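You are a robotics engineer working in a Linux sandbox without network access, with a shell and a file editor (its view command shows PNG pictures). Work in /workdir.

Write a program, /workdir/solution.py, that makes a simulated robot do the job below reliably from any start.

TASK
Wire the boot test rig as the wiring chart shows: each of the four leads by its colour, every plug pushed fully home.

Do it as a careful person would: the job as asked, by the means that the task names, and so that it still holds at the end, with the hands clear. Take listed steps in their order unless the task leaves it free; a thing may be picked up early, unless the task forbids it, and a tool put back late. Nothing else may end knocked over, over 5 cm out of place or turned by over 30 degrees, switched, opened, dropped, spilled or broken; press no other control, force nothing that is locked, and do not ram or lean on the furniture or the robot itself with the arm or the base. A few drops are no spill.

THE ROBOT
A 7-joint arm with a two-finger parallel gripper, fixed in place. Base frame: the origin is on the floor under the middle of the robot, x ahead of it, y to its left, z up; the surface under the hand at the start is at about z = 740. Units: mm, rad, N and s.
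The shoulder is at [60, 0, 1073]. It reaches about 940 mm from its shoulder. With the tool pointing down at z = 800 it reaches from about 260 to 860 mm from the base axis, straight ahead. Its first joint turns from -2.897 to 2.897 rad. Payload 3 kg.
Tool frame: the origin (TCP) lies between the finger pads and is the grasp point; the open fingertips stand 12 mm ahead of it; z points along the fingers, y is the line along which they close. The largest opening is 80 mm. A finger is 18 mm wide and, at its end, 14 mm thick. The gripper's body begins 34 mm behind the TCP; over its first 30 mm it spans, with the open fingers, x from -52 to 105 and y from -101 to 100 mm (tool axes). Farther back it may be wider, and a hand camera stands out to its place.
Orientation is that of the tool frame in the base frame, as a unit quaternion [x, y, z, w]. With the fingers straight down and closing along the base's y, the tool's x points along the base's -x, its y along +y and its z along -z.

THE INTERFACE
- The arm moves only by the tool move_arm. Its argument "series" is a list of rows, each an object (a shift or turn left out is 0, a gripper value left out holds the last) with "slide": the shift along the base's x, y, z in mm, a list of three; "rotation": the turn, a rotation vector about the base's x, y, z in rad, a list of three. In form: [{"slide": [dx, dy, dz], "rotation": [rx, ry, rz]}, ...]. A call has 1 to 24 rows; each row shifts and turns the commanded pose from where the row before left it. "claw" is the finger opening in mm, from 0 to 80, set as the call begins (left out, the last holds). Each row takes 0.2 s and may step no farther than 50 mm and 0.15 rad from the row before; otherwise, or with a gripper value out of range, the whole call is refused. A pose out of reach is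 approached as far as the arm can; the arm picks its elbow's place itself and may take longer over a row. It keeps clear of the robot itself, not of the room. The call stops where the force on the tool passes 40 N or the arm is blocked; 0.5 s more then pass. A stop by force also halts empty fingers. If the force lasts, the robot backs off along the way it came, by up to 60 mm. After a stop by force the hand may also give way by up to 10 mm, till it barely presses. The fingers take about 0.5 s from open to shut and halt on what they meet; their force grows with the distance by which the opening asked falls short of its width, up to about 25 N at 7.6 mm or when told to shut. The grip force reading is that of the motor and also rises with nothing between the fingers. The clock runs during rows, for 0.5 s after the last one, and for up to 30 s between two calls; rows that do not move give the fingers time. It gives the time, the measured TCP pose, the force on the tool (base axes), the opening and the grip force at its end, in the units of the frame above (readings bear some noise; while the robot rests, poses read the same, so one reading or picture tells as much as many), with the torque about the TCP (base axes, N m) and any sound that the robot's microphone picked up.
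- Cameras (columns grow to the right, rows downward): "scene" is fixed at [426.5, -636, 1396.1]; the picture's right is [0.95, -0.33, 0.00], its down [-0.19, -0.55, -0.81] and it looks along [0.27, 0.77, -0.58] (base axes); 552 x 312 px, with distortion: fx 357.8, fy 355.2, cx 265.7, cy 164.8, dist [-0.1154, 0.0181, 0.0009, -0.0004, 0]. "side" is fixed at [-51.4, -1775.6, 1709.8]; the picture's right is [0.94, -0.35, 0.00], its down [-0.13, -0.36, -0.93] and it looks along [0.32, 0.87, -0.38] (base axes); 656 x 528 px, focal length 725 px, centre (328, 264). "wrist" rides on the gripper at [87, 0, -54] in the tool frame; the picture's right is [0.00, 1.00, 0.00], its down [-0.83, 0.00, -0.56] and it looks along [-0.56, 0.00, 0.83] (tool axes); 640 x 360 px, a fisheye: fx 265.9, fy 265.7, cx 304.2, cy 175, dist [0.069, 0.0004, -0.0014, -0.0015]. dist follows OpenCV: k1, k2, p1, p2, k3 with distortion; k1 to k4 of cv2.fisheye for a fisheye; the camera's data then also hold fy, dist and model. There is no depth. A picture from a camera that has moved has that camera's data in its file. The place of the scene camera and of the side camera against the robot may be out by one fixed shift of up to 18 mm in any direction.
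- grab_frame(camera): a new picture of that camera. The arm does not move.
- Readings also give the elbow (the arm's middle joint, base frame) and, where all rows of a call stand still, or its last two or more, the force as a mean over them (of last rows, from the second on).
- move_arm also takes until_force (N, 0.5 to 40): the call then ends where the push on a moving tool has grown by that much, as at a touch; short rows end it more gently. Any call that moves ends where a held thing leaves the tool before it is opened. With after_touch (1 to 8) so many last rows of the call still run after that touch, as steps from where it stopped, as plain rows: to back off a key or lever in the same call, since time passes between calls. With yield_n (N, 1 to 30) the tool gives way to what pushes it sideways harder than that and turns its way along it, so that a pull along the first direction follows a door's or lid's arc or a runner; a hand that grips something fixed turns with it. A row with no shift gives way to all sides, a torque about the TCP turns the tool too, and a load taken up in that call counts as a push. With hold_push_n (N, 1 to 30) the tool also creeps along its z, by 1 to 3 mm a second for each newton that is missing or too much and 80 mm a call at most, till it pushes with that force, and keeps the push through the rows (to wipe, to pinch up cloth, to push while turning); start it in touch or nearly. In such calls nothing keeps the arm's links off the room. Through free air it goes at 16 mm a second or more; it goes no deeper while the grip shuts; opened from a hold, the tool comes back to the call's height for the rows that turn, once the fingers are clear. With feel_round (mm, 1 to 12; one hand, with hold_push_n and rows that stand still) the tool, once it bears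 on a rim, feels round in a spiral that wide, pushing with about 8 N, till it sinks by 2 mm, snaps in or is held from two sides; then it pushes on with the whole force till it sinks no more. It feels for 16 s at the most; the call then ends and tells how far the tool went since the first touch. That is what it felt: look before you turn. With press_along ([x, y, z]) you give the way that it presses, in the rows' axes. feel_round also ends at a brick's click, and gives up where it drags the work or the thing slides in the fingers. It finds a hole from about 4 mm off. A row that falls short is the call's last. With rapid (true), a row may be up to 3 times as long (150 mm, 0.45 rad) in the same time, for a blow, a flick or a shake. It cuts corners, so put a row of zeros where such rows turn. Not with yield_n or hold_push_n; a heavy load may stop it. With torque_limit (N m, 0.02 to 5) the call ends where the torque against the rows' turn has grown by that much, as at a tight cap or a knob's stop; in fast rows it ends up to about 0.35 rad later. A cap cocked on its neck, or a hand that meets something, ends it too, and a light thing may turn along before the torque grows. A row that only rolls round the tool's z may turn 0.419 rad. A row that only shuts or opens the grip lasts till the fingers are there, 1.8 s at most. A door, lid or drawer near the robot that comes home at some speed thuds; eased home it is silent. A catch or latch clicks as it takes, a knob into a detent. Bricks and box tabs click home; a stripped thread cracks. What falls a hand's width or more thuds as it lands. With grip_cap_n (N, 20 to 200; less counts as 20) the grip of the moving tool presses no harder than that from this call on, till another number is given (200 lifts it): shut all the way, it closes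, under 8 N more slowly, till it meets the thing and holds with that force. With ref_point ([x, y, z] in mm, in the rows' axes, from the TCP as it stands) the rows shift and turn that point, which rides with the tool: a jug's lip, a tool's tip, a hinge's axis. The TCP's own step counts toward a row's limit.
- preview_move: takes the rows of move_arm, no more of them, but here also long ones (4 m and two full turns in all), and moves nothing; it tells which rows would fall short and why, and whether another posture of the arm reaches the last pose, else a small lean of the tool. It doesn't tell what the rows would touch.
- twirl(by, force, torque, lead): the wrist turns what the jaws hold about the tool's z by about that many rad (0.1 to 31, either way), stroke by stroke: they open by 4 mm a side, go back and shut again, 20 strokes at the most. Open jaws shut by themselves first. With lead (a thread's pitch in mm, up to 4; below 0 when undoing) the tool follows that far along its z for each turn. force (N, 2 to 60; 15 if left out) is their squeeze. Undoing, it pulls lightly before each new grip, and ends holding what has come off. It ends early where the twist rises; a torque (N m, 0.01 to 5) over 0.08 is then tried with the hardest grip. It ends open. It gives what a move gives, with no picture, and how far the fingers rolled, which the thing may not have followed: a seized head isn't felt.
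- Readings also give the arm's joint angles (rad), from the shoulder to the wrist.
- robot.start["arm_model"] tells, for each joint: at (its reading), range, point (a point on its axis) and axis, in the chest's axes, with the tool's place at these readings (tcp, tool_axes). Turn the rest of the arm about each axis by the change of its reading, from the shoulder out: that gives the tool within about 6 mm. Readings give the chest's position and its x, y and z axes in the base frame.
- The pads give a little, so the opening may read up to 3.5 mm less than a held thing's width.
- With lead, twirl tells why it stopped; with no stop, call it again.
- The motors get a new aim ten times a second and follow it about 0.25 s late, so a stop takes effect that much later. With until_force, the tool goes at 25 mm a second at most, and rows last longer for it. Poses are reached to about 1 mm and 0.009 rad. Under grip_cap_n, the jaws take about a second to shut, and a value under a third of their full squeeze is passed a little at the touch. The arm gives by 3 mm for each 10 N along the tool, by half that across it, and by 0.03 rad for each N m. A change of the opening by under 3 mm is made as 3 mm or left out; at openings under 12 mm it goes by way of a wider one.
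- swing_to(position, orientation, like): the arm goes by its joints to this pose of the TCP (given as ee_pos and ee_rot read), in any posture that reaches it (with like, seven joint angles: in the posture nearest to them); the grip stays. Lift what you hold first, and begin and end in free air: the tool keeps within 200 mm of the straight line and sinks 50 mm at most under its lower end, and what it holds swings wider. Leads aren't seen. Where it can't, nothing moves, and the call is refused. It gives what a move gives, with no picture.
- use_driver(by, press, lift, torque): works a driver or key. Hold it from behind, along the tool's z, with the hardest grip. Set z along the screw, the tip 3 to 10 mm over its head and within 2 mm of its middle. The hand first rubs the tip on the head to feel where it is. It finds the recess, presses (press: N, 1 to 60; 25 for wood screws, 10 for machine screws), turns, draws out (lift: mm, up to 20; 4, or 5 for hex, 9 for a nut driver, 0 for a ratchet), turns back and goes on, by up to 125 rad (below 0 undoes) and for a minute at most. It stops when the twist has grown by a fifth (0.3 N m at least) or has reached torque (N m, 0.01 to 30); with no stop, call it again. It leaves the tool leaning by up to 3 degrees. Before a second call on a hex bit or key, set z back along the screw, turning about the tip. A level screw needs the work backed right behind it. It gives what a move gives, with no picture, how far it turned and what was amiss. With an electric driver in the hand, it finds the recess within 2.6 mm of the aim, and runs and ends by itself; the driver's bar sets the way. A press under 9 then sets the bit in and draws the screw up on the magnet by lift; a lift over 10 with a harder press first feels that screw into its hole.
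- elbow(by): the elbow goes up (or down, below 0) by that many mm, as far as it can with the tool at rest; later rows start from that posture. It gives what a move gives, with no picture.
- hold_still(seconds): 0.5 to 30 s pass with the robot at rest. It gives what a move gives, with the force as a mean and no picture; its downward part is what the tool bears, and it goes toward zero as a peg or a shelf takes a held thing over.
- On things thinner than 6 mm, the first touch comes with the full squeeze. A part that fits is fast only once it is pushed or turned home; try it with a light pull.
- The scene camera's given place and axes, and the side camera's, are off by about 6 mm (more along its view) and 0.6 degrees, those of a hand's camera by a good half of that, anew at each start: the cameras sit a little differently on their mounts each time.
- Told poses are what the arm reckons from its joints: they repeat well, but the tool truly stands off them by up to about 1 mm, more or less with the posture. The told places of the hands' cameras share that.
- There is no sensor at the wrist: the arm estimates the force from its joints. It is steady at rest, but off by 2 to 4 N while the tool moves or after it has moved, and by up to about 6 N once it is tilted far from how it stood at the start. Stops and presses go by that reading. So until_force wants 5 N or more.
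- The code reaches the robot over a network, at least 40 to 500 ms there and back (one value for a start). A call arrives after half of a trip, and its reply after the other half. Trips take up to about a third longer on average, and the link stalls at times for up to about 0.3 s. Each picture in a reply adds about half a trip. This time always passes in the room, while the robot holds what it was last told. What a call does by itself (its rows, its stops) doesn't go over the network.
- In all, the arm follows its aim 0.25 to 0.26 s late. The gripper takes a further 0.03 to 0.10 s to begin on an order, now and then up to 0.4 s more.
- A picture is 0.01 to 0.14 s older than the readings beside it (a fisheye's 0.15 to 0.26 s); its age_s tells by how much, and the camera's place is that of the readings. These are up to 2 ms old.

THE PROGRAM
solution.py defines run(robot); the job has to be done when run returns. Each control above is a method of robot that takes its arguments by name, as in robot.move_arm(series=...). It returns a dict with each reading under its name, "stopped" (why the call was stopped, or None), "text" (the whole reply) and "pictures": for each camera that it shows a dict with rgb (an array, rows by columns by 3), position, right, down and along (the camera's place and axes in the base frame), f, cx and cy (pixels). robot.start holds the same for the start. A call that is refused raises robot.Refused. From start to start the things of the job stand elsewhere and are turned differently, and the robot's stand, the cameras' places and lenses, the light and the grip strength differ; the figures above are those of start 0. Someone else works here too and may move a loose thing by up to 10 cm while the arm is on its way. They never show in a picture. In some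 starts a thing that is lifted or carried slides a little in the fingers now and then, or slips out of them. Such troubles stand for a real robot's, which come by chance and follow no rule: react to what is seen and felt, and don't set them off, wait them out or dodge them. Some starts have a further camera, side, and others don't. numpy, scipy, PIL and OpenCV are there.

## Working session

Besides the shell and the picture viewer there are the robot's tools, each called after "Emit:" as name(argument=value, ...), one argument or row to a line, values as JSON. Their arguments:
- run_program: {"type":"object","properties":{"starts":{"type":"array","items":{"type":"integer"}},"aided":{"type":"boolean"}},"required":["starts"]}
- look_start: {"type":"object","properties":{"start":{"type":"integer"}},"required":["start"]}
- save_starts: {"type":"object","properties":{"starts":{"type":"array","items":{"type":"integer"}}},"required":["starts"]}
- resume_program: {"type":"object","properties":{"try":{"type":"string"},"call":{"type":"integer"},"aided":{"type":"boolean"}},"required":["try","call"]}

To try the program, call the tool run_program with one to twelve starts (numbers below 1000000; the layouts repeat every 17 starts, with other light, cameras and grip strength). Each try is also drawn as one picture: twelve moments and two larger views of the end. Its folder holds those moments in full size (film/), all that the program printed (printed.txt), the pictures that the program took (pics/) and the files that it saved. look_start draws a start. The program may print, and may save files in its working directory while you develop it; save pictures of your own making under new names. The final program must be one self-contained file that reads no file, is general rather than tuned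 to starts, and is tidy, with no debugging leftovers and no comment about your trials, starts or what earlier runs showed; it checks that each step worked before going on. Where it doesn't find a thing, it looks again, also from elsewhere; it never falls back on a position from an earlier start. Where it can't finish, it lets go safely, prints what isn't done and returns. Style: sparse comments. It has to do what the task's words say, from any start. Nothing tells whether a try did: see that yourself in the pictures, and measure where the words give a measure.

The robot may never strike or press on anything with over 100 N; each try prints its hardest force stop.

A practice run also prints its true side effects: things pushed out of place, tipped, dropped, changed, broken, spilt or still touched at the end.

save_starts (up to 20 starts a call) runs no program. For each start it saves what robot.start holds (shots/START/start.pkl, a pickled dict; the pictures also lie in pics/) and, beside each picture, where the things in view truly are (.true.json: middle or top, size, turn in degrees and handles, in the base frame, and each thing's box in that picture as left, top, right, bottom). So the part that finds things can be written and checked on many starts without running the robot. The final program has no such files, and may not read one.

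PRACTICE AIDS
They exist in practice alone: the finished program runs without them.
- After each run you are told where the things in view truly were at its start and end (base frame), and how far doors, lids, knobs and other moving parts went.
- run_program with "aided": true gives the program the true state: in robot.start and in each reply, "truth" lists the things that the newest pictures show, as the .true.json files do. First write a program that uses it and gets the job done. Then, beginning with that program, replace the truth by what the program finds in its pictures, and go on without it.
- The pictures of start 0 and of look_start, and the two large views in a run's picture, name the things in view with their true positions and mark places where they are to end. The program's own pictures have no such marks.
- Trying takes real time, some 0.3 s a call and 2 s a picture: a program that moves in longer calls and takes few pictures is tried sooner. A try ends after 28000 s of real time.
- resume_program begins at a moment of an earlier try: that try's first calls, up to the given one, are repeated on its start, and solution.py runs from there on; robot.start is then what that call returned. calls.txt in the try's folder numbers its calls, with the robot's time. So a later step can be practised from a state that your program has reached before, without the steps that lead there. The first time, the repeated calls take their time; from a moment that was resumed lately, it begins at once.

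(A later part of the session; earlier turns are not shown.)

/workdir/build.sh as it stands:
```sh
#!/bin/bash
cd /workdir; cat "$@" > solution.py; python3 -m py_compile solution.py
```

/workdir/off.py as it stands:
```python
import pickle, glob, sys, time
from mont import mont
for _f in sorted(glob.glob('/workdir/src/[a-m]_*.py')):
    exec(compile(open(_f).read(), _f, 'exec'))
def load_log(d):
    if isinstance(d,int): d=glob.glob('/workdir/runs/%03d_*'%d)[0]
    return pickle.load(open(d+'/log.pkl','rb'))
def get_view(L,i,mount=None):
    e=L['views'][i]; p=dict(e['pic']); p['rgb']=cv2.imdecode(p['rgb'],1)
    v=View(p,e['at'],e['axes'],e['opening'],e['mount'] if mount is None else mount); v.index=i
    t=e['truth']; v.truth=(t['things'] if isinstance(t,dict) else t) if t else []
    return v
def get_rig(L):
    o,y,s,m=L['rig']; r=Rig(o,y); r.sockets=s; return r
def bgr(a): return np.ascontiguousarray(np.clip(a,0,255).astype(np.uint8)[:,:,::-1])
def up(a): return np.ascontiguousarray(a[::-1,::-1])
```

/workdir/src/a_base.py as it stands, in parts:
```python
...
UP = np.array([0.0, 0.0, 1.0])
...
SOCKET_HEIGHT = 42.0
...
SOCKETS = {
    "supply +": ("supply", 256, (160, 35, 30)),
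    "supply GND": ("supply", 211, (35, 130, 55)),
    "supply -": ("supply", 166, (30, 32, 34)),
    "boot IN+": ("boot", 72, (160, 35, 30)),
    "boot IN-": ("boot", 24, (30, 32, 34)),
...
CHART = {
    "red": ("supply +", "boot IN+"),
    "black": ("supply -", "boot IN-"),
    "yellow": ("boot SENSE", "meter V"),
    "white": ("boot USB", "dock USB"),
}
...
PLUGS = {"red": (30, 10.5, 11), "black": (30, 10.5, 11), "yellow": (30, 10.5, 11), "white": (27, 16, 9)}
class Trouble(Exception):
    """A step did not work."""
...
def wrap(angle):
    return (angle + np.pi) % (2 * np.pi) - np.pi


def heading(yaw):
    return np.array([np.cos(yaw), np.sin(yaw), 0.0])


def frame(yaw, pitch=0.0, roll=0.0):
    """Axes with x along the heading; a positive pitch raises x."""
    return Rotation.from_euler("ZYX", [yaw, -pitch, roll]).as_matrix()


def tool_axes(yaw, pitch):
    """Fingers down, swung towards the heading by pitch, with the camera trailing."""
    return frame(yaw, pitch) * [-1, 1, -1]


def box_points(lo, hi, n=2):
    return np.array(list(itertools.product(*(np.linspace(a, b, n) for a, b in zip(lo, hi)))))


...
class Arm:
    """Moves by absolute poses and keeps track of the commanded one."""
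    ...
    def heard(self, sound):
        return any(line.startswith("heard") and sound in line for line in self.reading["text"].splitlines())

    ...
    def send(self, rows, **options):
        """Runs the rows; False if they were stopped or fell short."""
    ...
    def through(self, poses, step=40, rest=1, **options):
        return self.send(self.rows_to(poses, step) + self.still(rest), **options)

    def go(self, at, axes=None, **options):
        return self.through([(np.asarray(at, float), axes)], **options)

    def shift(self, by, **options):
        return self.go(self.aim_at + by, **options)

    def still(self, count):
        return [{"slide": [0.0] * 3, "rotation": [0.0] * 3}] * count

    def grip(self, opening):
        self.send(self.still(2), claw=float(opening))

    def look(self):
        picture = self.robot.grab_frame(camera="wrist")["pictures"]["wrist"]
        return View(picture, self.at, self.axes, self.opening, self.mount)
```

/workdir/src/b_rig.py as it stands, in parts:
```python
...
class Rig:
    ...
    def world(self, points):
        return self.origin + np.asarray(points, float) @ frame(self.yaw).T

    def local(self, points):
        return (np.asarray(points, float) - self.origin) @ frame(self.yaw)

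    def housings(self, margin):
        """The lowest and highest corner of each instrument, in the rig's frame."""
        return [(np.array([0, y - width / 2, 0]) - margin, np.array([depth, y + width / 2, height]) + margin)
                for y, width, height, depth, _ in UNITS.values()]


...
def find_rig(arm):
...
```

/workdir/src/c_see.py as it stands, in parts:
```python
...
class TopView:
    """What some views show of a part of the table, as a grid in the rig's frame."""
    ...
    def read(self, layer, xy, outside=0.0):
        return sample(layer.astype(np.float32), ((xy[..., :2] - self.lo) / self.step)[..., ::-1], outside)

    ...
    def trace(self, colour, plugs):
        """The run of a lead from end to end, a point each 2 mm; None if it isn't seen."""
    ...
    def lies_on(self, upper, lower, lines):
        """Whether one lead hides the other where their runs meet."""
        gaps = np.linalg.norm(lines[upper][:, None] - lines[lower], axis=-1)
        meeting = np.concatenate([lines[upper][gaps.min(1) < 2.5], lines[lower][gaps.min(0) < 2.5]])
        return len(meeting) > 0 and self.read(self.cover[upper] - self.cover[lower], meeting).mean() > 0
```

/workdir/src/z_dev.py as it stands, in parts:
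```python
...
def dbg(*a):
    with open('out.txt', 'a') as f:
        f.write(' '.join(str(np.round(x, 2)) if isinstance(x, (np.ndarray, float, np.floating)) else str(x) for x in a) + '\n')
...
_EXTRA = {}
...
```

View /workdir/v/o1.png

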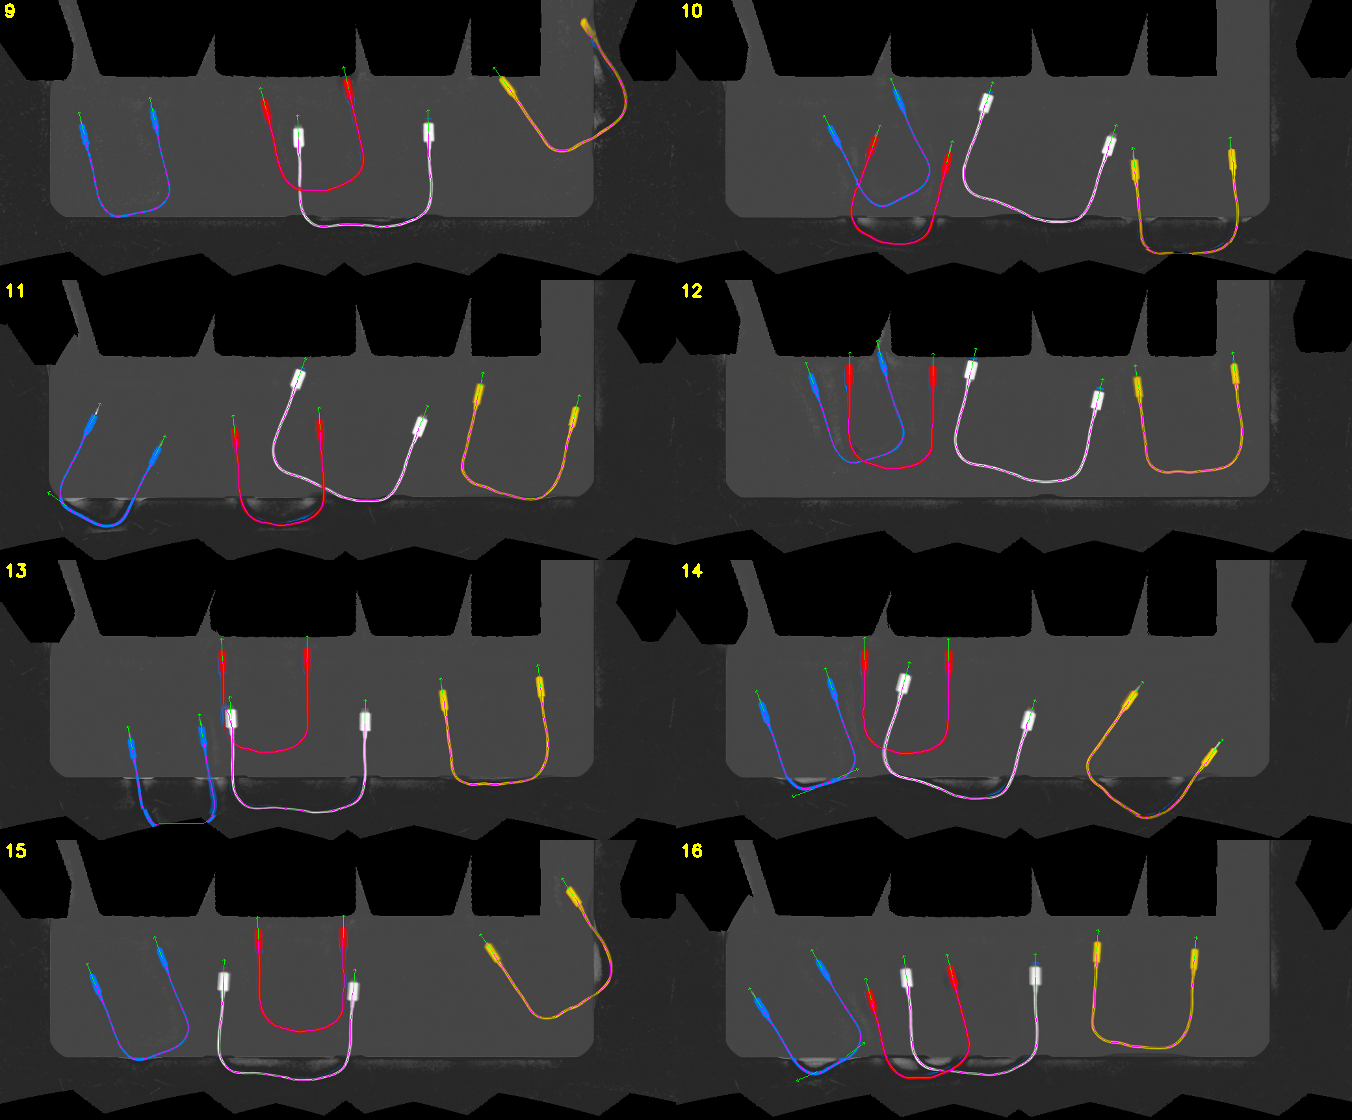

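```bash
cd /workdir && ls runs; cat runs/007*/out.txt 2>/dev/null | cut -c1-330 | tail -32; ls runs/007*
```

```text
002_start4
003_start4
004_start0
005_start4
006_start4
007_start4
008_start0
008_start12
008_start4
009_start18
009_start19
009_start20
009_start22
009_start23
009_start24
009_start25
010_start26
010_start27
010_start28
010_start30
010_start31
010_start32
010_start33
      look 17
      move t 51.3 [627.5, 180.3, 851.4] [24. 20. -0.] F [1.2, 1.7, 0.9] w 0.0 21.2 True {'claw': 0.0} [] q [-0.3, 0.5, 0.5, 2.2, -0.8, 0.2, 0.4]
      look 18
      move t 53.5 [616.7, 49.8, 891.6] [-0. -0.  0.] F [-1.5, 0.4, -1.1] w 0.0 21.5 True {'claw': 0.0} [] q [-0.6, 0.4, 0.7, 2.2, -0.4, 0.7, 0.3]
      look 19
      move t 55.7 [636.8, -50.0, 841.9] [-20.  28.   0.] F [-0.1, 1.1, 0.4] w 0.0 21.2 True {'claw': 0.0} [] q [-0.1, 0.4, -0.1, 2.2, -1.3, 0.0, 1.5]
      look 20
      move t 58.7 [518.5, 119.3, 959.5] [-0. 18. -0.] F [-0.2, 0.9, -1.2] w 80.1 0.1 True {'claw': 80.0} [] q [-0.1, -0.1, 0.4, 2.7, -0.1, 0.3, 0.4]
      look 21
      move t 62.4 [632.3, 468.3, 846.7] [19. 22. -0.] F [-0.1, 0.1, 1.4] w 0.0 21.9 True {'claw': 0.0} [] q [0.3, 0.8, 0.4, 1.6, -0.8, 0.5, 0.9]
      look 22
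      move t 64.5 [616.9, 373.3, 892.1] [-0. -0. -0.] F [1.0, 1.6, -0.4] w 0.0 21.6 True {'claw': 0.0} [] q [0.1, 0.7, 0.5, 1.7, -0.4, 0.9, 0.8]
      look 23
      move t 66.9 [636.2, 272.4, 842.6] [-26.  30.   0.] F [0.4, 0.1, 0.9] w 0.0 21.5 True {'claw': 0.0} [] q [0.4, 0.5, 0.0, 2.0, -1.0, 0.5, 1.8]
      look 24
      move t 69.7 [626.0, 182.9, 851.4] [24. 20.  0.] F [0.9, 0.7, 0.1] w 0.0 21.7 True {'claw': 0.0} [] q [-0.3, 0.5, 0.5, 2.2, -0.8, 0.2, 0.4]
      look 25
      move t 72.0 [615.1, 52.7, 891.2] [-0. -0. -0.] F [-0.8, 0.6, 0.2] w 0.0 21.1 True {'claw': 0.0} [] q [-0.6, 0.4, 0.7, 2.2, -0.4, 0.7, 0.4]
      look 26
      move t 74.2 [634.8, -47.0, 841.6] [-20.  28.  -0.] F [0.3, 0.2, 0.5] w 0.0 22.3 True {'claw': 0.0} [] q [-0.1, 0.4, -0.2, 2.2, -1.3, 0.0, 1.5]
      look 27
Traceback (most recent call last):
  File "solution.py", line 403, in run
    _run(robot)
    ~~~~^^^^^^^
  File "solution.py", line 351, in run
    rig = find_rig(arm)
  File "solution.py", line 346, in find_rig
    raise Trouble("the instruments were not found")
<run_path>.Trouble: the instruments were not found

real 100.95 cpu 4.51
calls.txt
film
film.png
log.pkl
out.txt
pics
printed.txt
solution.py
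```

```bash
cd /workdir && ls runs/005_start4 runs/006_start4; grep -v '^$' runs/005_start4/printed.txt | cut -c1-420 | tail -40; head -c 1500 runs/005_start4/calls.txt
```

```text
runs/005_start4:
calls.txt
film
film.png
log.pkl
pics
printed.txt
solution.py

runs/006_start4:
calls.txt
film
film.png
log.pkl
out.txt
pics
printed.txt
solution.py
    snap 11 [656.0, 180.0, 747.0] -94.0 90 [742.0, 753.0]
by [-30   0  30] t 21.7 [668.9, 326.0, 852.4] F [-0.4, 0.6, -0.6] M [-0.14, -0.17, 0.15] w 23.7 0.1 None []
    snap 12 [712.0, 327.0, 784.0] -90.0 91 [778.0, 789.0]
    snap 12 [656.0, 180.0, 747.0] -94.0 90 [742.0, 753.0]
go [629 226 830] t 23.1 [629.0, 226.0, 830.3] F [-0.4, -0.1, 0.1] M [0.05, -0.16, 0.12] w 29.7 0.1 None []
go [642.  225.8 770. ] t 24.2 [642.2, 226.8, 770.1] F [0.5, 0.9, 1.3] M [-0.17, 0.02, 0.1] w 29.7 0.1 None []
    snap 14 [649.0, 226.0, 746.0] -88.0 90 [742.0, 751.0]
    snap 14 [653.0, 26.0, 746.0] -88.0 90 [742.0, 751.0]
by [  0   0 -20] t 26.4 [641.9, 226.0, 757.1] F [0.2, 0.5, 2.8] M [-0.09, 0.1, 0.21] w 29.7 0.0 stopped in row 7: the force on the tool changed by as much as was asked; the commanded pose now lies on the row's line, as far along as the tool got ["stopped in row 7: the force on the tool changed by as much as was asked; the commanded pose now lies on the row's line, as far along as the tool got"]
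by [0. 0. 0.] t 27.2 [641.9, 226.2, 757.1] F [0.3, 0.7, 2.5] M [-0.1, 0.11, 0.21] w 29.7 0.0 None ['mean force: [0.21, 0.64, 2.6]']
    snap 15 [649.0, 226.0, 746.0] -88.0 90 [742.0, 751.0]
    snap 15 [653.0, 26.0, 746.0] -88.0 90 [742.0, 751.0]
by [0.  0.  1.5] t 28.2 [642.3, 226.1, 758.6] F [0.6, 1.0, 2.2] M [-0.13, 0.12, 0.16] w 29.7 0.1 None []
by [0 0 0] t 29.6 [642.3, 226.1, 758.6] F [0.4, 1.0, 2.3] M [-0.11, 0.13, 0.18] w 15.3 29.3 None ['mean force: [0.43, 0.93, 2.25]']
    snap 16 [649.0, 226.0, 747.0] -88.0 90 [742.0, 751.0]
    snap 16 [653.0, 26.0, 746.0] -88.0 90 [742.0, 751.0]
by [ 0  0 35] t 30.9 [642.1, 226.3, 793.8] F [0.1, 1.5, 0.1] M [-0.16, -0.03, 0.02] w 15.3 29.2 None []
    snap 17 [650.0, 226.0, 782.0] -88.0 90 [777.0, 786.0]
    snap 17 [653.0, 26.0, 746.0] -88.0 90 [742.0, 751.0]
go [681.6 181.5 794. ] t 32.1 [681.8, 181.1, 794.2] F [-0.3, 1.6, -0.2] M [-0.21, -0.02, 0.0] w 15.3 29.0 None []
    snap 18 [689.0, 181.0, 782.0] -90.0 91 [777.0, 787.0]
    snap 18 [653.0, 26.0, 746.0] -88.0 90 [742.0, 751.0]
go [691.6 181.5 794. ] t 33.0 [691.3, 181.7, 793.8] F [0.8, 1.2, 0.1] M [0.0, 0.04, 0.05] w 15.3 28.8 None []
    snap 19 [699.0, 182.0, 782.0] -90.0 90 [777.0, 786.0]
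    snap 19 [653.0, 26.0, 746.0] -88.0 90 [742.0, 751.0]
by [24  0  0] t 35.6 [698.9, 182.2, 794.9] F [-0.8, 0.9, 1.4] M [-0.1, -0.13, 0.17] w 15.3 29.3 stopped in row 8: the force on the tool changed by as much as was asked; the commanded pose now lies on the row's line, as far along as the tool got ["stopped in row 8: the force on the tool changed by as much as was asked; the commanded pose now lies on the row's line, as far along as the tool got"]
    snap 21 [706.0, 182.0, 783.0] -90.0 92 [777.0, 788.0]
    snap 21 [653.0, 26.0, 746.0] -88.0 90 [742.0, 751.0]
by [12  0  0] t 38.7 [703.6, 182.9, 793.8] F [-20.4, 0.0, 5.1] M [-0.09, -0.07, 0.25] w 15.3 29.1 None []
    snap 22 [711.0, 183.0, 782.0] -90.0 94 [776.0, 789.0]
    snap 22 [652.0, 26.0, 746.0] -88.0 90 [742.0, 751.0]
by [0 0 0] t 40.9 [703.3, 182.8, 793.7] F [-0.4, 0.4, -0.2] M [-0.11, -0.11, 0.25] w 24.3 0.1 None ['mean force: [-0.3, 0.4, -0.07]']
    snap 23 [711.0, 183.0, 782.0] -90.0 94 [776.0, 789.0]
    snap 23 [652.0, 26.0, 746.0] -88.0 90 [742.0, 751.0]
by [-10   0  30] t 42.1 [701.2, 181.2, 823.9] F [0.6, 0.5, 0.5] M [-0.03, 0.06, 0.15] w 24.3 0.1 None []
    snap 24 [711.0, 183.0, 782.0] -90.0 94 [776.0, 789.0]
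    snap 24 [652.0, 26.0, 746.0] -88.0 90 [742.0, 751.0]
by [-30   0  30] t 43.2 [670.5, 181.4, 853.5] F [-0.3, 0.0, 0.7] M [-0.03, -0.04, 0.17] w 24.3 0.1 None []
    snap 25 [711.0, 183.0, 782.0] -90.0 94 [776.0, 789.0]
    snap 25 [652.0, 26.0, 746.0] -88.0 90 [742.0, 751.0]
1 2.2 s move_arm
2 2.3 s grab_frame
3 3.4 s move_arm
4 3.5 s grab_frame
5 5.6 s move_arm
6 6.4 s move_arm
7 6.5 s grab_frame
8 7.4 s move_arm
9 8.8 s move_arm
10 8.9 s grab_frame
11 10.1 s move_arm
12 10.2 s grab_frame
13 11.1 s move_arm
14 11.2 s grab_frame
15 12.1 s move_arm
16 12.1 s grab_frame
17 12.3 s grab_frame
18 14.3 s move_arm
19 14.3 s grab_frame
20 17.4 s move_arm
21 17.5 s grab_frame
22 19.4 s move_arm
23 19.5 s grab_frame
24 20.5 s move_arm
25 20.6 s grab_frame
26 21.7 s move_arm
27 21.8 s grab_frame
28 23.1 s move_arm
29 23.1 s grab_frame
30 24.2 s move_arm
31 24.3 s grab_frame
32 26.4 s move_arm
33 27.2 s move_arm
34 27.3 s grab_frame
35 28.2 s move_arm
36 29.6 s move_arm
37 29.6 s grab_frame
38 30.9 s move_arm
39 31.0 s grab_frame
40 32.1 s move_arm
41 32.2 s grab_frame
42 33.0 s move_arm
43 33.1 s grab_frame
44 33.3 s grab_frame
45 35.6 s move_arm
46 35.7 s grab_frame
47 38.7 s move_arm
48 38.8 s grab_frame
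49 40.9 s move_arm
50 41.0 s grab_frame
51 42.1 s move_arm
52 42.2 s grab_frame
53 43.2 s move_arm
54 43.4 s grab_frame
```

```bash
cd /workdir && cut -c1-420 runs/006_start4/out.txt | grep -v snap\ [0-9] | tail -34
```

```text
by [-30   0  30] t 41.2 [672.6, 326.7, 853.1] F [0.1, 0.4, -0.6] M [0.02, -0.12, -0.01] w 23.7 0.2 []
go [629 226 830] t 42.5 [629.1, 226.6, 830.9] F [-0.1, 0.7, 0.0] M [-0.05, -0.01, 0.16] w 29.7 0.0 []
go [642.  225.8 770. ] t 43.7 [642.6, 226.3, 770.4] F [0.2, -0.6, 0.5] M [0.04, -0.09, 0.16] w 29.7 0.0 []
by [  0   0 -20] t 45.8 [642.0, 225.8, 757.2] F [-0.5, -1.2, 4.0] M [0.13, 0.07, 0.33] w 29.7 0.2 ["stopped in row 8: the force on the tool changed by as much as was asked; the commanded pose now lies on the row's line, as far along as the tool got"]
by [0. 0. 1.] t 46.6 [641.9, 225.5, 758.1] F [0.9, -0.4, 0.9] M [0.11, 0.04, 0.26] w 29.7 0.1 []
by [0 0 0] t 48.0 [641.9, 225.4, 758.1] F [0.9, -0.2, 1.3] M [0.12, 0.04, 0.26] w 15.3 29.3 []
by [ 0  0 35] t 49.4 [641.6, 226.1, 792.8] F [-0.9, 0.4, -0.1] M [0.18, -0.06, 0.09] w 15.3 29.9 []
go [681.  182.6 795.6] t 50.4 [681.1, 182.6, 795.6] F [-0.8, 0.7, 1.3] M [0.01, -0.13, 0.13] w 15.3 29.3 []
go [691.  182.6 795.6] t 51.2 [691.1, 181.7, 796.6] F [0.0, 0.6, 1.4] M [-0.07, -0.04, 0.13] w 15.3 29.3 []
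by [2 0 0] t 52.2 [693.4, 182.1, 796.3] F [-0.4, 0.6, 2.3] M [-0.02, 0.0, 0.15] w 15.3 28.7 []
by [2 0 0] t 53.0 [695.6, 182.5, 795.9] F [-0.7, 0.6, 2.0] M [-0.01, -0.06, 0.13] w 15.3 29.2 []
by [2 0 0] t 53.8 [697.4, 182.0, 796.1] F [-1.1, 0.7, 2.3] M [-0.02, -0.06, 0.08] w 15.3 28.6 []
by [2 0 0] t 54.6 [699.4, 182.2, 795.5] F [-2.8, 1.1, 1.6] M [-0.04, 0.07, 0.1] w 15.3 29.3 []
by [2 0 0] t 55.4 [700.4, 182.6, 795.6] F [-5.4, 0.7, 2.1] M [-0.02, 0.04, 0.08] w 15.3 28.6 []
by [2 0 0] t 56.5 [701.2, 182.7, 795.4] F [-8.7, 0.2, 2.8] M [0.0, 0.03, 0.11] w 15.3 28.7 []
by [2 0 0] t 57.5 [702.0, 182.7, 795.7] F [-10.3, -0.4, 3.6] M [-0.02, 0.08, 0.07] w 15.3 28.9 []
by [2 0 0] t 58.5 [703.3, 182.9, 795.7] F [-13.6, -0.8, 4.3] M [-0.05, 0.12, 0.08] w 15.3 28.8 []
by [2 0 0] t 59.5 [706.6, 183.0, 795.5] F [-8.9, 0.9, 2.6] M [-0.1, 0.07, 0.11] w 15.3 29.1 ['heard: snap']
by [2 0 0] t 60.5 [707.5, 182.9, 795.5] F [-12.4, 0.3, 3.1] M [-0.08, 0.03, 0.06] w 15.3 28.5 []
by [2 0 0] t 61.4 [707.6, 183.0, 795.5] F [-19.6, -0.8, 5.3] M [-0.08, 0.07, 0.06] w 15.3 28.7 []
by [2 0 0] t 62.4 [707.7, 183.1, 795.5] F [-22.1, -0.7, 5.9] M [-0.08, 0.09, 0.06] w 15.3 29.2 []
by [-5  0  0] t 63.4 [707.6, 183.0, 795.4] F [-9.2, 1.4, 2.6] M [-0.06, 0.03, 0.12] w 15.3 28.9 []
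by [-2  0  0] t 64.3 [707.6, 183.0, 795.4] F [-4.0, 0.4, 1.5] M [-0.06, -0.01, 0.1] w 15.3 29.2 []
by [-2  0  0] t 65.3 [707.5, 183.0, 795.3] F [2.7, 1.0, 0.4] M [-0.05, -0.04, 0.13] w 15.3 29.0 []
by [-2  0  0] t 66.3 [707.3, 183.0, 795.3] F [6.8, 2.3, -0.6] M [-0.04, -0.06, 0.15] w 15.3 29.0 []
by [-2  0  0] t 67.3 [705.5, 182.5, 795.2] F [8.6, 2.9, -0.6] M [0.02, -0.07, 0.16] w 15.3 29.1 []
by [-2  0  0] t 68.3 [704.1, 182.6, 795.3] F [9.1, 2.1, -0.9] M [0.04, -0.08, 0.16] w 15.3 29.1 []
by [-15   0   0] t 70.1 [685.1, 182.0, 795.3] F [1.2, 0.2, -0.4] M [-0.01, 0.02, 0.12] w 15.3 28.8 ['heard: pop']
go [693.  185.1 797.6] t 71.1 [692.7, 185.3, 798.5] F [-0.2, -0.2, 0.0] M [-0.07, -0.15, 0.16] w 15.3 28.5 []
by [0 0 0] t 78.5 [708.4, 183.2, 796.6] F [-3.2, 1.1, 1.3] M [-0.12, 0.02, 0.14] w 15.3 28.7 ['the tool went since the first touch: [9.8, -2.5, -2.0]', 'heard: snap', 'stopped in row 3: it sank and bears again, or is held from two sides; the commanded pose is now the measured one']
by [0 0 0] t 79.9 [708.4, 183.2, 796.6] F [-4.5, 1.5, 1.5] M [-0.13, 0.03, 0.15] w 15.3 29.2 []
by [0 0 0] t 81.7 [708.4, 183.2, 796.6] F [-0.4, 0.9, 1.2] M [-0.13, 0.02, 0.14] w 24.3 0.0 []
by [-10   0  30] t 82.9 [698.7, 183.1, 825.2] F [-1.4, 0.3, 1.2] M [-0.04, -0.12, 0.1] w 24.3 0.1 []
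by [-30   0  30] t 84.1 [668.9, 183.4, 855.5] F [-1.1, 3.1, 1.8] M [-0.32, -0.07, -0.11] w 24.3 0.1 []
```

```bash
cd /workdir && cat > src/d_hand.py <<'E'
# A plug is held with the hand leaning back, which keeps the gripper's body off the panels.
LEAN = np.radians(29)
# The lowest corner of a fingertip below the TCP, at that lean and upright.
TIP_DROP = {LEAN: 15.0, 0.0: 12.0}
# How far the TCP is behind the front of a held plug's body, and above its axis.
GRIP_BACK, GRIP_ABOVE = 23.0, 11.0


def hand_points(opening):
    gap = opening / 2
    boxes = [((-22, -101, -64), (22, 101, -34)), ((-32, -101, -110), (32, 101, -64)),
             ((-52, -40, -90), (-30, 40, -47)), ((30, -24, -105), (108, 24, -54))]
    for side in (1, -1):
        boxes += [((-9, side * gap, -9), (9, side * (gap + 14), 12)),
                  ((-12, side * gap, -36), (12, side * (gap + 30), -9))]
    return np.concatenate([box_points(lo, hi, 9) for lo, hi in boxes])


class Hand:
    """The arm's moves at the rig. Places are in the rig's frame."""

    def __init__(self, arm, rig):
        self.arm, self.rig = arm, rig
        self.seated = set()

    @property
    def at(self):
        return self.rig.local(self.arm.at)

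    def pose(self, at, yaw, pitch):
        return self.rig.world(at), tool_axes(self.rig.yaw + yaw, pitch)

    def room(self, at, axes, opening):
        """The gap between the hand and the instruments with their seated plugs."""
        points = self.rig.local(at + hand_points(opening) @ axes.T)
        boxes = self.rig.housings(0)
        for name in self.seated:
            y = SOCKETS[name][1]
            boxes.append((np.array([-60, y - 9, 25]), np.array([0, y + 9, SOCKET_HEIGHT + 6])))
        return min(np.linalg.norm(np.maximum(np.maximum(lo - points, points - hi), 0), axis=1).min()
                   for lo, hi in boxes)

    def travel(self, at, yaw, pitch, floor, opening=None, rest=1):
        """Up, across and down, at the lowest height above floor that clears the instruments."""
        arm = self.arm
        goal, axes = self.pose(at, yaw, pitch)
        turn = Rotation.from_matrix(axes @ arm.aim.T).as_rotvec()
        for height in (floor, max(floor, 110), max(floor, 160)):
            ends = [np.array([*p[:2], max(p[2], self.rig.origin[2] + height)]) for p in (arm.aim_at, goal)]
            if all(self.room(ends[0] + t * (ends[1] - ends[0]), Rotation.from_rotvec(t * turn).as_matrix() @ arm.aim,
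                             max(arm.opening, opening or 0)) > 6 for t in np.linspace(0, 1, 15)):
                break
        options = {} if opening is None else {"claw": float(opening)}
        if not arm.through([(ends[0], None), (ends[1], axes), (goal, None)], rest=rest, **options):
            raise Trouble("a move was stopped or fell short")

    def look_from(self, at, pitch, opening=80):
        self.travel(at, 0.0, np.radians(pitch), 90, opening)
        return self.arm.look()

    def survey(self):
        spots = [(-125, -430), (-125, -200), (-125, 20), (-125, 260), (-290, 260), (-290, -70), (-290, -400)]
        if np.linalg.norm(self.at[:2] - spots[3]) < np.linalg.norm(self.at[:2] - spots[0]):
            spots = spots[3::-1] + spots[:3:-1]
        views = [self.look_from((x, y, 190), -12) for x, y in spots]
        return TopView(self.rig, views, (-470, -640), (110, 500), 1.0)

    def close_look(self, xy):
        view = self.look_from((min(xy[0] + 45, -30), xy[1], 100), -10)
        return TopView(self.rig, [view], xy - 75, xy + 75, 0.5)

    def pinch(self, xy, yaw, pitch, opening):
        """Lowers the fingertips until they touch the table, lifts them a little and shuts them."""
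        arm, drop = self.arm, TIP_DROP[pitch]
        self.travel((*xy, drop + 8), yaw, pitch, 60, opening)
        arm.shift(-14 * UP, step=2, until_force=6.0)
        if not -5 < self.at[2] - drop < 2.2:
            arm.shift(60 * UP)
            raise Trouble("the fingers did not come down on the table")
        touch = self.at[2]
        arm.shift(1.0 * UP, rest=0)
        arm.grip(0)
        return touch - drop

    def let_go(self, opening):
        self.arm.grip(opening)
        self.arm.shift(45 * UP, rest=0)

    def holds(self, colour):
        return abs(self.arm.opening - PLUGS[colour][1] + 0.6) < 1.8

    def tow(self, xy, yaw, shift, turn=0.0):
        """Takes a cable between the fingertips and draws it over the table."""
        self.pinch(xy, yaw, 0.0, 18)
        if not 0.8 < self.arm.opening < 5.5:
            self.let_go(18)
            raise Trouble("the cable was missed")
        start = self.arm.aim_at
        goal, axes = self.pose((*(xy + shift), TIP_DROP[0.0]), yaw + turn, 0.0)
        self.arm.through([(start + 6 * UP, None), (goal + 6 * UP, axes), (goal + 2 * UP, None)], step=20)
        self.let_go(18)

    def take(self, plug):
        length, width, _ = PLUGS[plug.colour]
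        self.pinch(grip_spot(plug), plug.yaw, LEAN, width + 10)
        if not self.holds(plug.colour):
            self.let_go(width + 10)
            raise Trouble(f"the {plug.colour} plug was missed")

    def lay(self, colour, xy, yaw):
        self.travel((*xy, TIP_DROP[LEAN] + 2.5), yaw, LEAN, 60)
        self.let_go(PLUGS[colour][1] + 10)

    def insert(self, colour, socket):
        """Carries the held plug to its socket and pushes it home."""
        arm = self.arm
        _, width, metal = PLUGS[colour]
        mouth = self.rig.local(self.rig.sockets[socket]) + [-GRIP_BACK - metal, 0, GRIP_ABOVE]
        self.travel(mouth - [16, 0, 0], 0.0, LEAN, 70)
        if not self.holds(colour):
            raise Trouble(f"the {colour} plug slipped from the fingers")
        arm.go(self.rig.world(mouth - [5, 0, 0]), step=10)
        arm.send(arm.still(3), hold_push_n=26.0, feel_round=4.0, press_along=heading(self.rig.yaw).tolist())
        snapped = arm.heard("snap")
        dbg("   INSERT", colour, socket, snapped, self.at - mouth)
        if not snapped:
            arm.shift(-25 * heading(self.rig.yaw), step=10)
            self.lay(colour, (-200, mouth[1]), 0.0)
            raise Trouble(f"the {colour} plug did not go into {socket}")
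        self.seated.add(socket)
        arm.grip(width + 12)
        arm.through([(arm.aim_at + 25 * UP - 6 * heading(self.rig.yaw), None),
                     (arm.aim_at + 60 * UP - 30 * heading(self.rig.yaw), None)], rest=0)


def grip_spot(plug):
    return plug.at + (PLUGS[plug.colour][0] / 2 - GRIP_BACK) * heading(plug.yaw)[:2]
E
cat > src/e_job.py <<'E'
# How far a wired lead's loop stands out from the panels, with room to spare.
LOOP_DEPTH = 160.0


class Job:
    def __init__(self, hand):
        self.hand = hand

    def open_sockets(self, colour):
        return [name for name in CHART[colour] if name not in self.hand.seated]

    def observe(self):
        self.top = self.hand.survey()
        self.plugs, self.lines = {}, {}
        for colour in CHART:
            count = len(self.open_sockets(colour))
            if count:
                self.plugs[colour] = self.top.plugs(colour)[:count]
                line = self.top.trace(colour, self.plugs[colour])
                if line is not None:
                    self.lines[colour] = line

    def in_the_way(self, colour, other):
        """How far the other lead has to go back to be out of this one's loop."""
        left, right = (SOCKETS[name][1] for name in CHART[colour])
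        x, y = self.lines[other].T
        near = (y < left + 45) & (y > right - 45)
        return max(np.max(x[near], initial=-1e3) + 26 + LOOP_DEPTH, 0)

    def finger_room(self, top, xy, yaw, inner, outer):
        u, v = np.meshgrid(np.arange(-11, 15, 2.0), np.arange(inner, outer, 1.5))
        spots = np.stack([np.append(u, u), np.append(v, -v)], -1) @ frame(yaw)[:2, :2].T + xy
        clutter = top.read(sum(top.cover.values()), spots)
        return (clutter > 0.6).sum() <= 2

    def can_take(self, top, plug):
        width = PLUGS[plug.colour][1]
        spot = grip_spot(plug)
        pose = self.hand.pose((*spot, TIP_DROP[LEAN]), plug.yaw, LEAN)
        return (abs(plug.yaw) < np.radians(135) and self.hand.room(*pose, width + 10) > 4
                and self.finger_room(top, spot, plug.yaw, width / 2 + 3.5, width / 2 + 19))

    def cable_spots(self, colour):
        """Each point of a lead where the fingers have room: its number, place and heading."""
        line = self.lines[colour]
        for i in range(22, len(line) - 22, 2):
            way = line[i + 4] - line[i - 4]
            yaw = wrap(2 * np.arctan2(way[1], way[0])) / 2
            around = line[i] + box_points((-25, -25), (25, 25), 3)
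            if (np.ptp(self.top.read(self.top.mat, around)) < 0.7 and self.finger_room(self.top, line[i], yaw, 7, 24)
                    and self.hand.room(*self.hand.pose((*line[i], 12), yaw, 0.0), 18) > 6):
                yield i, line[i], yaw

    def pull_back(self, colour, by):
        line = self.lines[colour]
        spots = list(self.cable_spots(colour))
        if not spots:
            raise Trouble(f"no room to take the {colour} cable")
        _, xy, yaw = min(spots, key=lambda s: abs(s[0] - len(line) / 2))
        dbg("   PULL", colour, xy, np.degrees(yaw), by)
        self.hand.tow(xy, yaw, np.array([max(-by, -440 - xy[0]), 0]))

    def next_lead(self):
        def cost(colour):
            others = [c for c in self.lines if c != colour]
            return (-(len(self.open_sockets(colour)) == 1),
                    sum(self.top.lies_on(c, colour, self.lines) for c in others),
                    colour in ("black", "yellow"),
                    sum(self.in_the_way(colour, c) > 0 for c in others))
        return min(self.lines, key=cost)

    def next_end(self, colour):
        plugs, sockets = self.plugs[colour], self.open_sockets(colour)
        if len(sockets) == 1:
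            return plugs[0], sockets[0]
        plugs = sorted(plugs, key=lambda p: -p.at[1])
        ys = [SOCKETS[name][1] for name in sockets]
        first = 0 if ys[0] - plugs[1].at[1] > plugs[0].at[1] - ys[1] else 1
        return plugs[first], sockets[first]

    def step(self):
        self.observe()
        dbg("STATE", self.hand.seated, {c: [(p.at.round().tolist(), round(np.degrees(p.yaw)), round(float(p.score), 2)) for p in P] for c, P in self.plugs.items()}, {c: 2 * len(l) for c, l in self.lines.items()})
        if not self.lines:
            raise Trouble("no loose lead is seen")
        colour = self.next_lead()
        for other in self.lines:
            if other != colour and len(self.open_sockets(colour)) == 2 and self.in_the_way(colour, other) > 0:
                return self.pull_back(other, self.in_the_way(colour, other) + 40)
        plugs = self.plugs[colour]
        if len(plugs) < len(self.open_sockets(colour)) or not all(self.can_take(self.top, p) for p in plugs):
            return self.pull_back(colour, max(self.lines[colour][:, 0].max() + 100, 50))
        rough, socket = self.next_end(colour)
        top = self.hand.close_look(rough.at)
        found = [p for p in top.plugs(colour) if np.linalg.norm(p.at - rough.at) < 15]
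        if not found or not self.can_take(top, found[0]):
            raise Trouble(f"the {colour} plug is not where it was seen")
        dbg("   TAKE", colour, found[0].at, np.degrees(found[0].yaw), found[0].score, "to", socket)
        self.hand.take(found[0])
        self.hand.insert(colour, socket)


def run(robot):
    arm = Arm(robot)
    rig = find_rig(arm)
    _EXTRA['rig'] = (rig.origin, rig.yaw, rig.sockets, arm.mount)
    job = Job(Hand(arm, rig))
    troubles = 0
    for _ in range(20):
        if len(job.hand.seated) == 8 or troubles > 3:
            break
        try:
            job.step()
        except Trouble as trouble:
            troubles += 1
            dbg("   TROUBLE", trouble)
    job.observe()
    print(len(job.hand.seated), troubles)
E
sed -i 's/execs/execs/' off.py; ./build.sh src/a_base.py src/b_rig.py src/c_see.py src/d_hand.py src/e_job.py src/z_dev.py; cat > b.sh <<'E'
#!/bin/bash
cd /workdir; ./build.sh src/[a-m]_*.py src/z_dev.py
E
chmod +x b.sh
```

```text
(no output)
```

Emit:
run_program(
  starts=[1,10],
  aided=true,
)

```text
start 1: the program crashed; ended at 155 s after 76 calls; force stops 0; side effects: none; picture: runs/011_start1/film.png
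truly, at the start (base frame, mm): red lead middle [558.0, 347.0, 744.0]; red plug middle [668.0, 384.0, 747.0], turned -106.0 degrees; red plug middle [633.0, 259.0, 747.0], turned -106.0 degrees; black lead middle [524.0, 501.0, 744.0]; black plug middle [622.0, 547.0, 747.0], turned -96.0 degrees; black plug middle [611.0, 437.0, 747.0], turned -96.0 degrees; yellow lead middle [580.0, -28.0, 744.0]; yellow plug middle [661.0, 65.0, 747.0], turned -78.0 degrees; yellow plug middle [693.0, -81.0, 747.0], turned -78.0 degrees; white lead middle [504.0, 236.0, 744.0]; white plug middle [613.0, 327.0, 746.0], turned -95.0 degrees; white plug middle [597.0, 128.0, 746.0], turned -95.0 degrees
truly, at the end (base frame, mm): red lead middle [558.0, 346.0, 744.0]; red plug middle [668.0, 384.0, 747.0], turned -106.0 degrees; red plug middle [633.0, 258.0, 747.0], turned -101.0 degrees; black lead middle [524.0, 501.0, 744.0]; black plug middle [622.0, 547.0, 747.0], turned -96.0 degrees; black plug middle [611.0, 437.0, 747.0], turned -96.0 degrees; yellow lead middle [393.0, -31.0, 742.0]; yellow plug middle [481.0, 36.0, 745.0], turned -93.0 degrees; yellow plug middle [503.0, -79.0, 747.0], turned -77.0 degrees; white lead middle [615.0, 70.0, 758.0]; white plug middle [600.0, 281.0, 749.0], turned -7.0 degrees; white plug middle [715.0, -85.0, 785.0], turned -90.0 degrees
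Traceback (most recent call last):
  File "solution.py", line 845, in run
    _run(robot)
    ~~~~^^^^^^^
  File "solution.py", line 811, in run
    job.observe()
    ~~~~~~~~~~~^^
  File "solution.py", line 707, in observe
    self.top = self.hand.survey()
               ~~~~~~~~~~~~~~~~^^
  File "solution.py", line 622, in survey
    views = [self.look_from((x, y, 190), -12) for x, y in spots]
             ~~~~~~~~~~~~~~^^^^^^^^^^^^^^^^^^
  File "solution.py", line 615, in look_from
    self.travel(at, 0.0, np.radians(pitch), 90, opening)
    ~~~~~~~~~~~^^^^^^^^^^^^^^^^^^^^^^^^^^^^^^^^^^^^^^^^^
  File "solution.py", line 612, in travel
    raise Trouble("a move was stopped or fell short")
<run_path>.Trouble: a move was stopped or fell short

start 10: the program ran to its end; ended at 661 s after 344 calls; force stops 1, the hardest at 40 N; side effects: none; picture: runs/011_start10/film.png
truly, at the start (base frame, mm): red lead middle [561.0, 261.0, 744.0]; red plug middle [666.0, 291.0, 747.0], turned -110.0 degrees; red plug middle [641.0, 176.0, 747.0], turned -104.0 degrees; black lead middle [626.0, 261.0, 746.0]; black plug middle [683.0, 352.0, 748.0], turned -63.0 degrees; black plug middle [737.0, 252.0, 747.0], turned -67.0 degrees; yellow lead middle [539.0, -196.0, 743.0]; yellow plug middle [630.0, -111.0, 747.0], turned -84.0 degrees; yellow plug middle [645.0, -261.0, 747.0], turned -84.0 degrees; white lead middle [599.0, 56.0, 744.0]; white plug middle [728.0, 118.0, 746.0], turned -109.0 degrees; white plug middle [663.0, -72.0, 746.0], turned -109.0 degrees
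truly, at the end (base frame, mm): red lead middle [678.0, 319.0, 770.0]; red plug middle [767.0, 410.0, 784.0], turned -90.0 degrees; red plug middle [767.0, 227.0, 784.0], turned -90.0 degrees; black lead middle [678.0, 250.0, 768.0]; black plug middle [767.0, 320.0, 784.0], turned -90.0 degrees; black plug middle [767.0, 179.0, 784.0], turned -90.0 degrees; yellow lead middle [676.0, 32.0, 767.0]; yellow plug middle [767.0, 131.0, 784.0], turned -90.0 degrees; yellow plug middle [767.0, -67.0, 784.0], turned -90.0 degrees; white lead middle [677.0, -51.0, 767.0]; white plug middle [765.0, 83.0, 785.0], turned -90.0 degrees; white plug middle [765.0, -185.0, 784.0], turned -91.0 degrees
8 1
```

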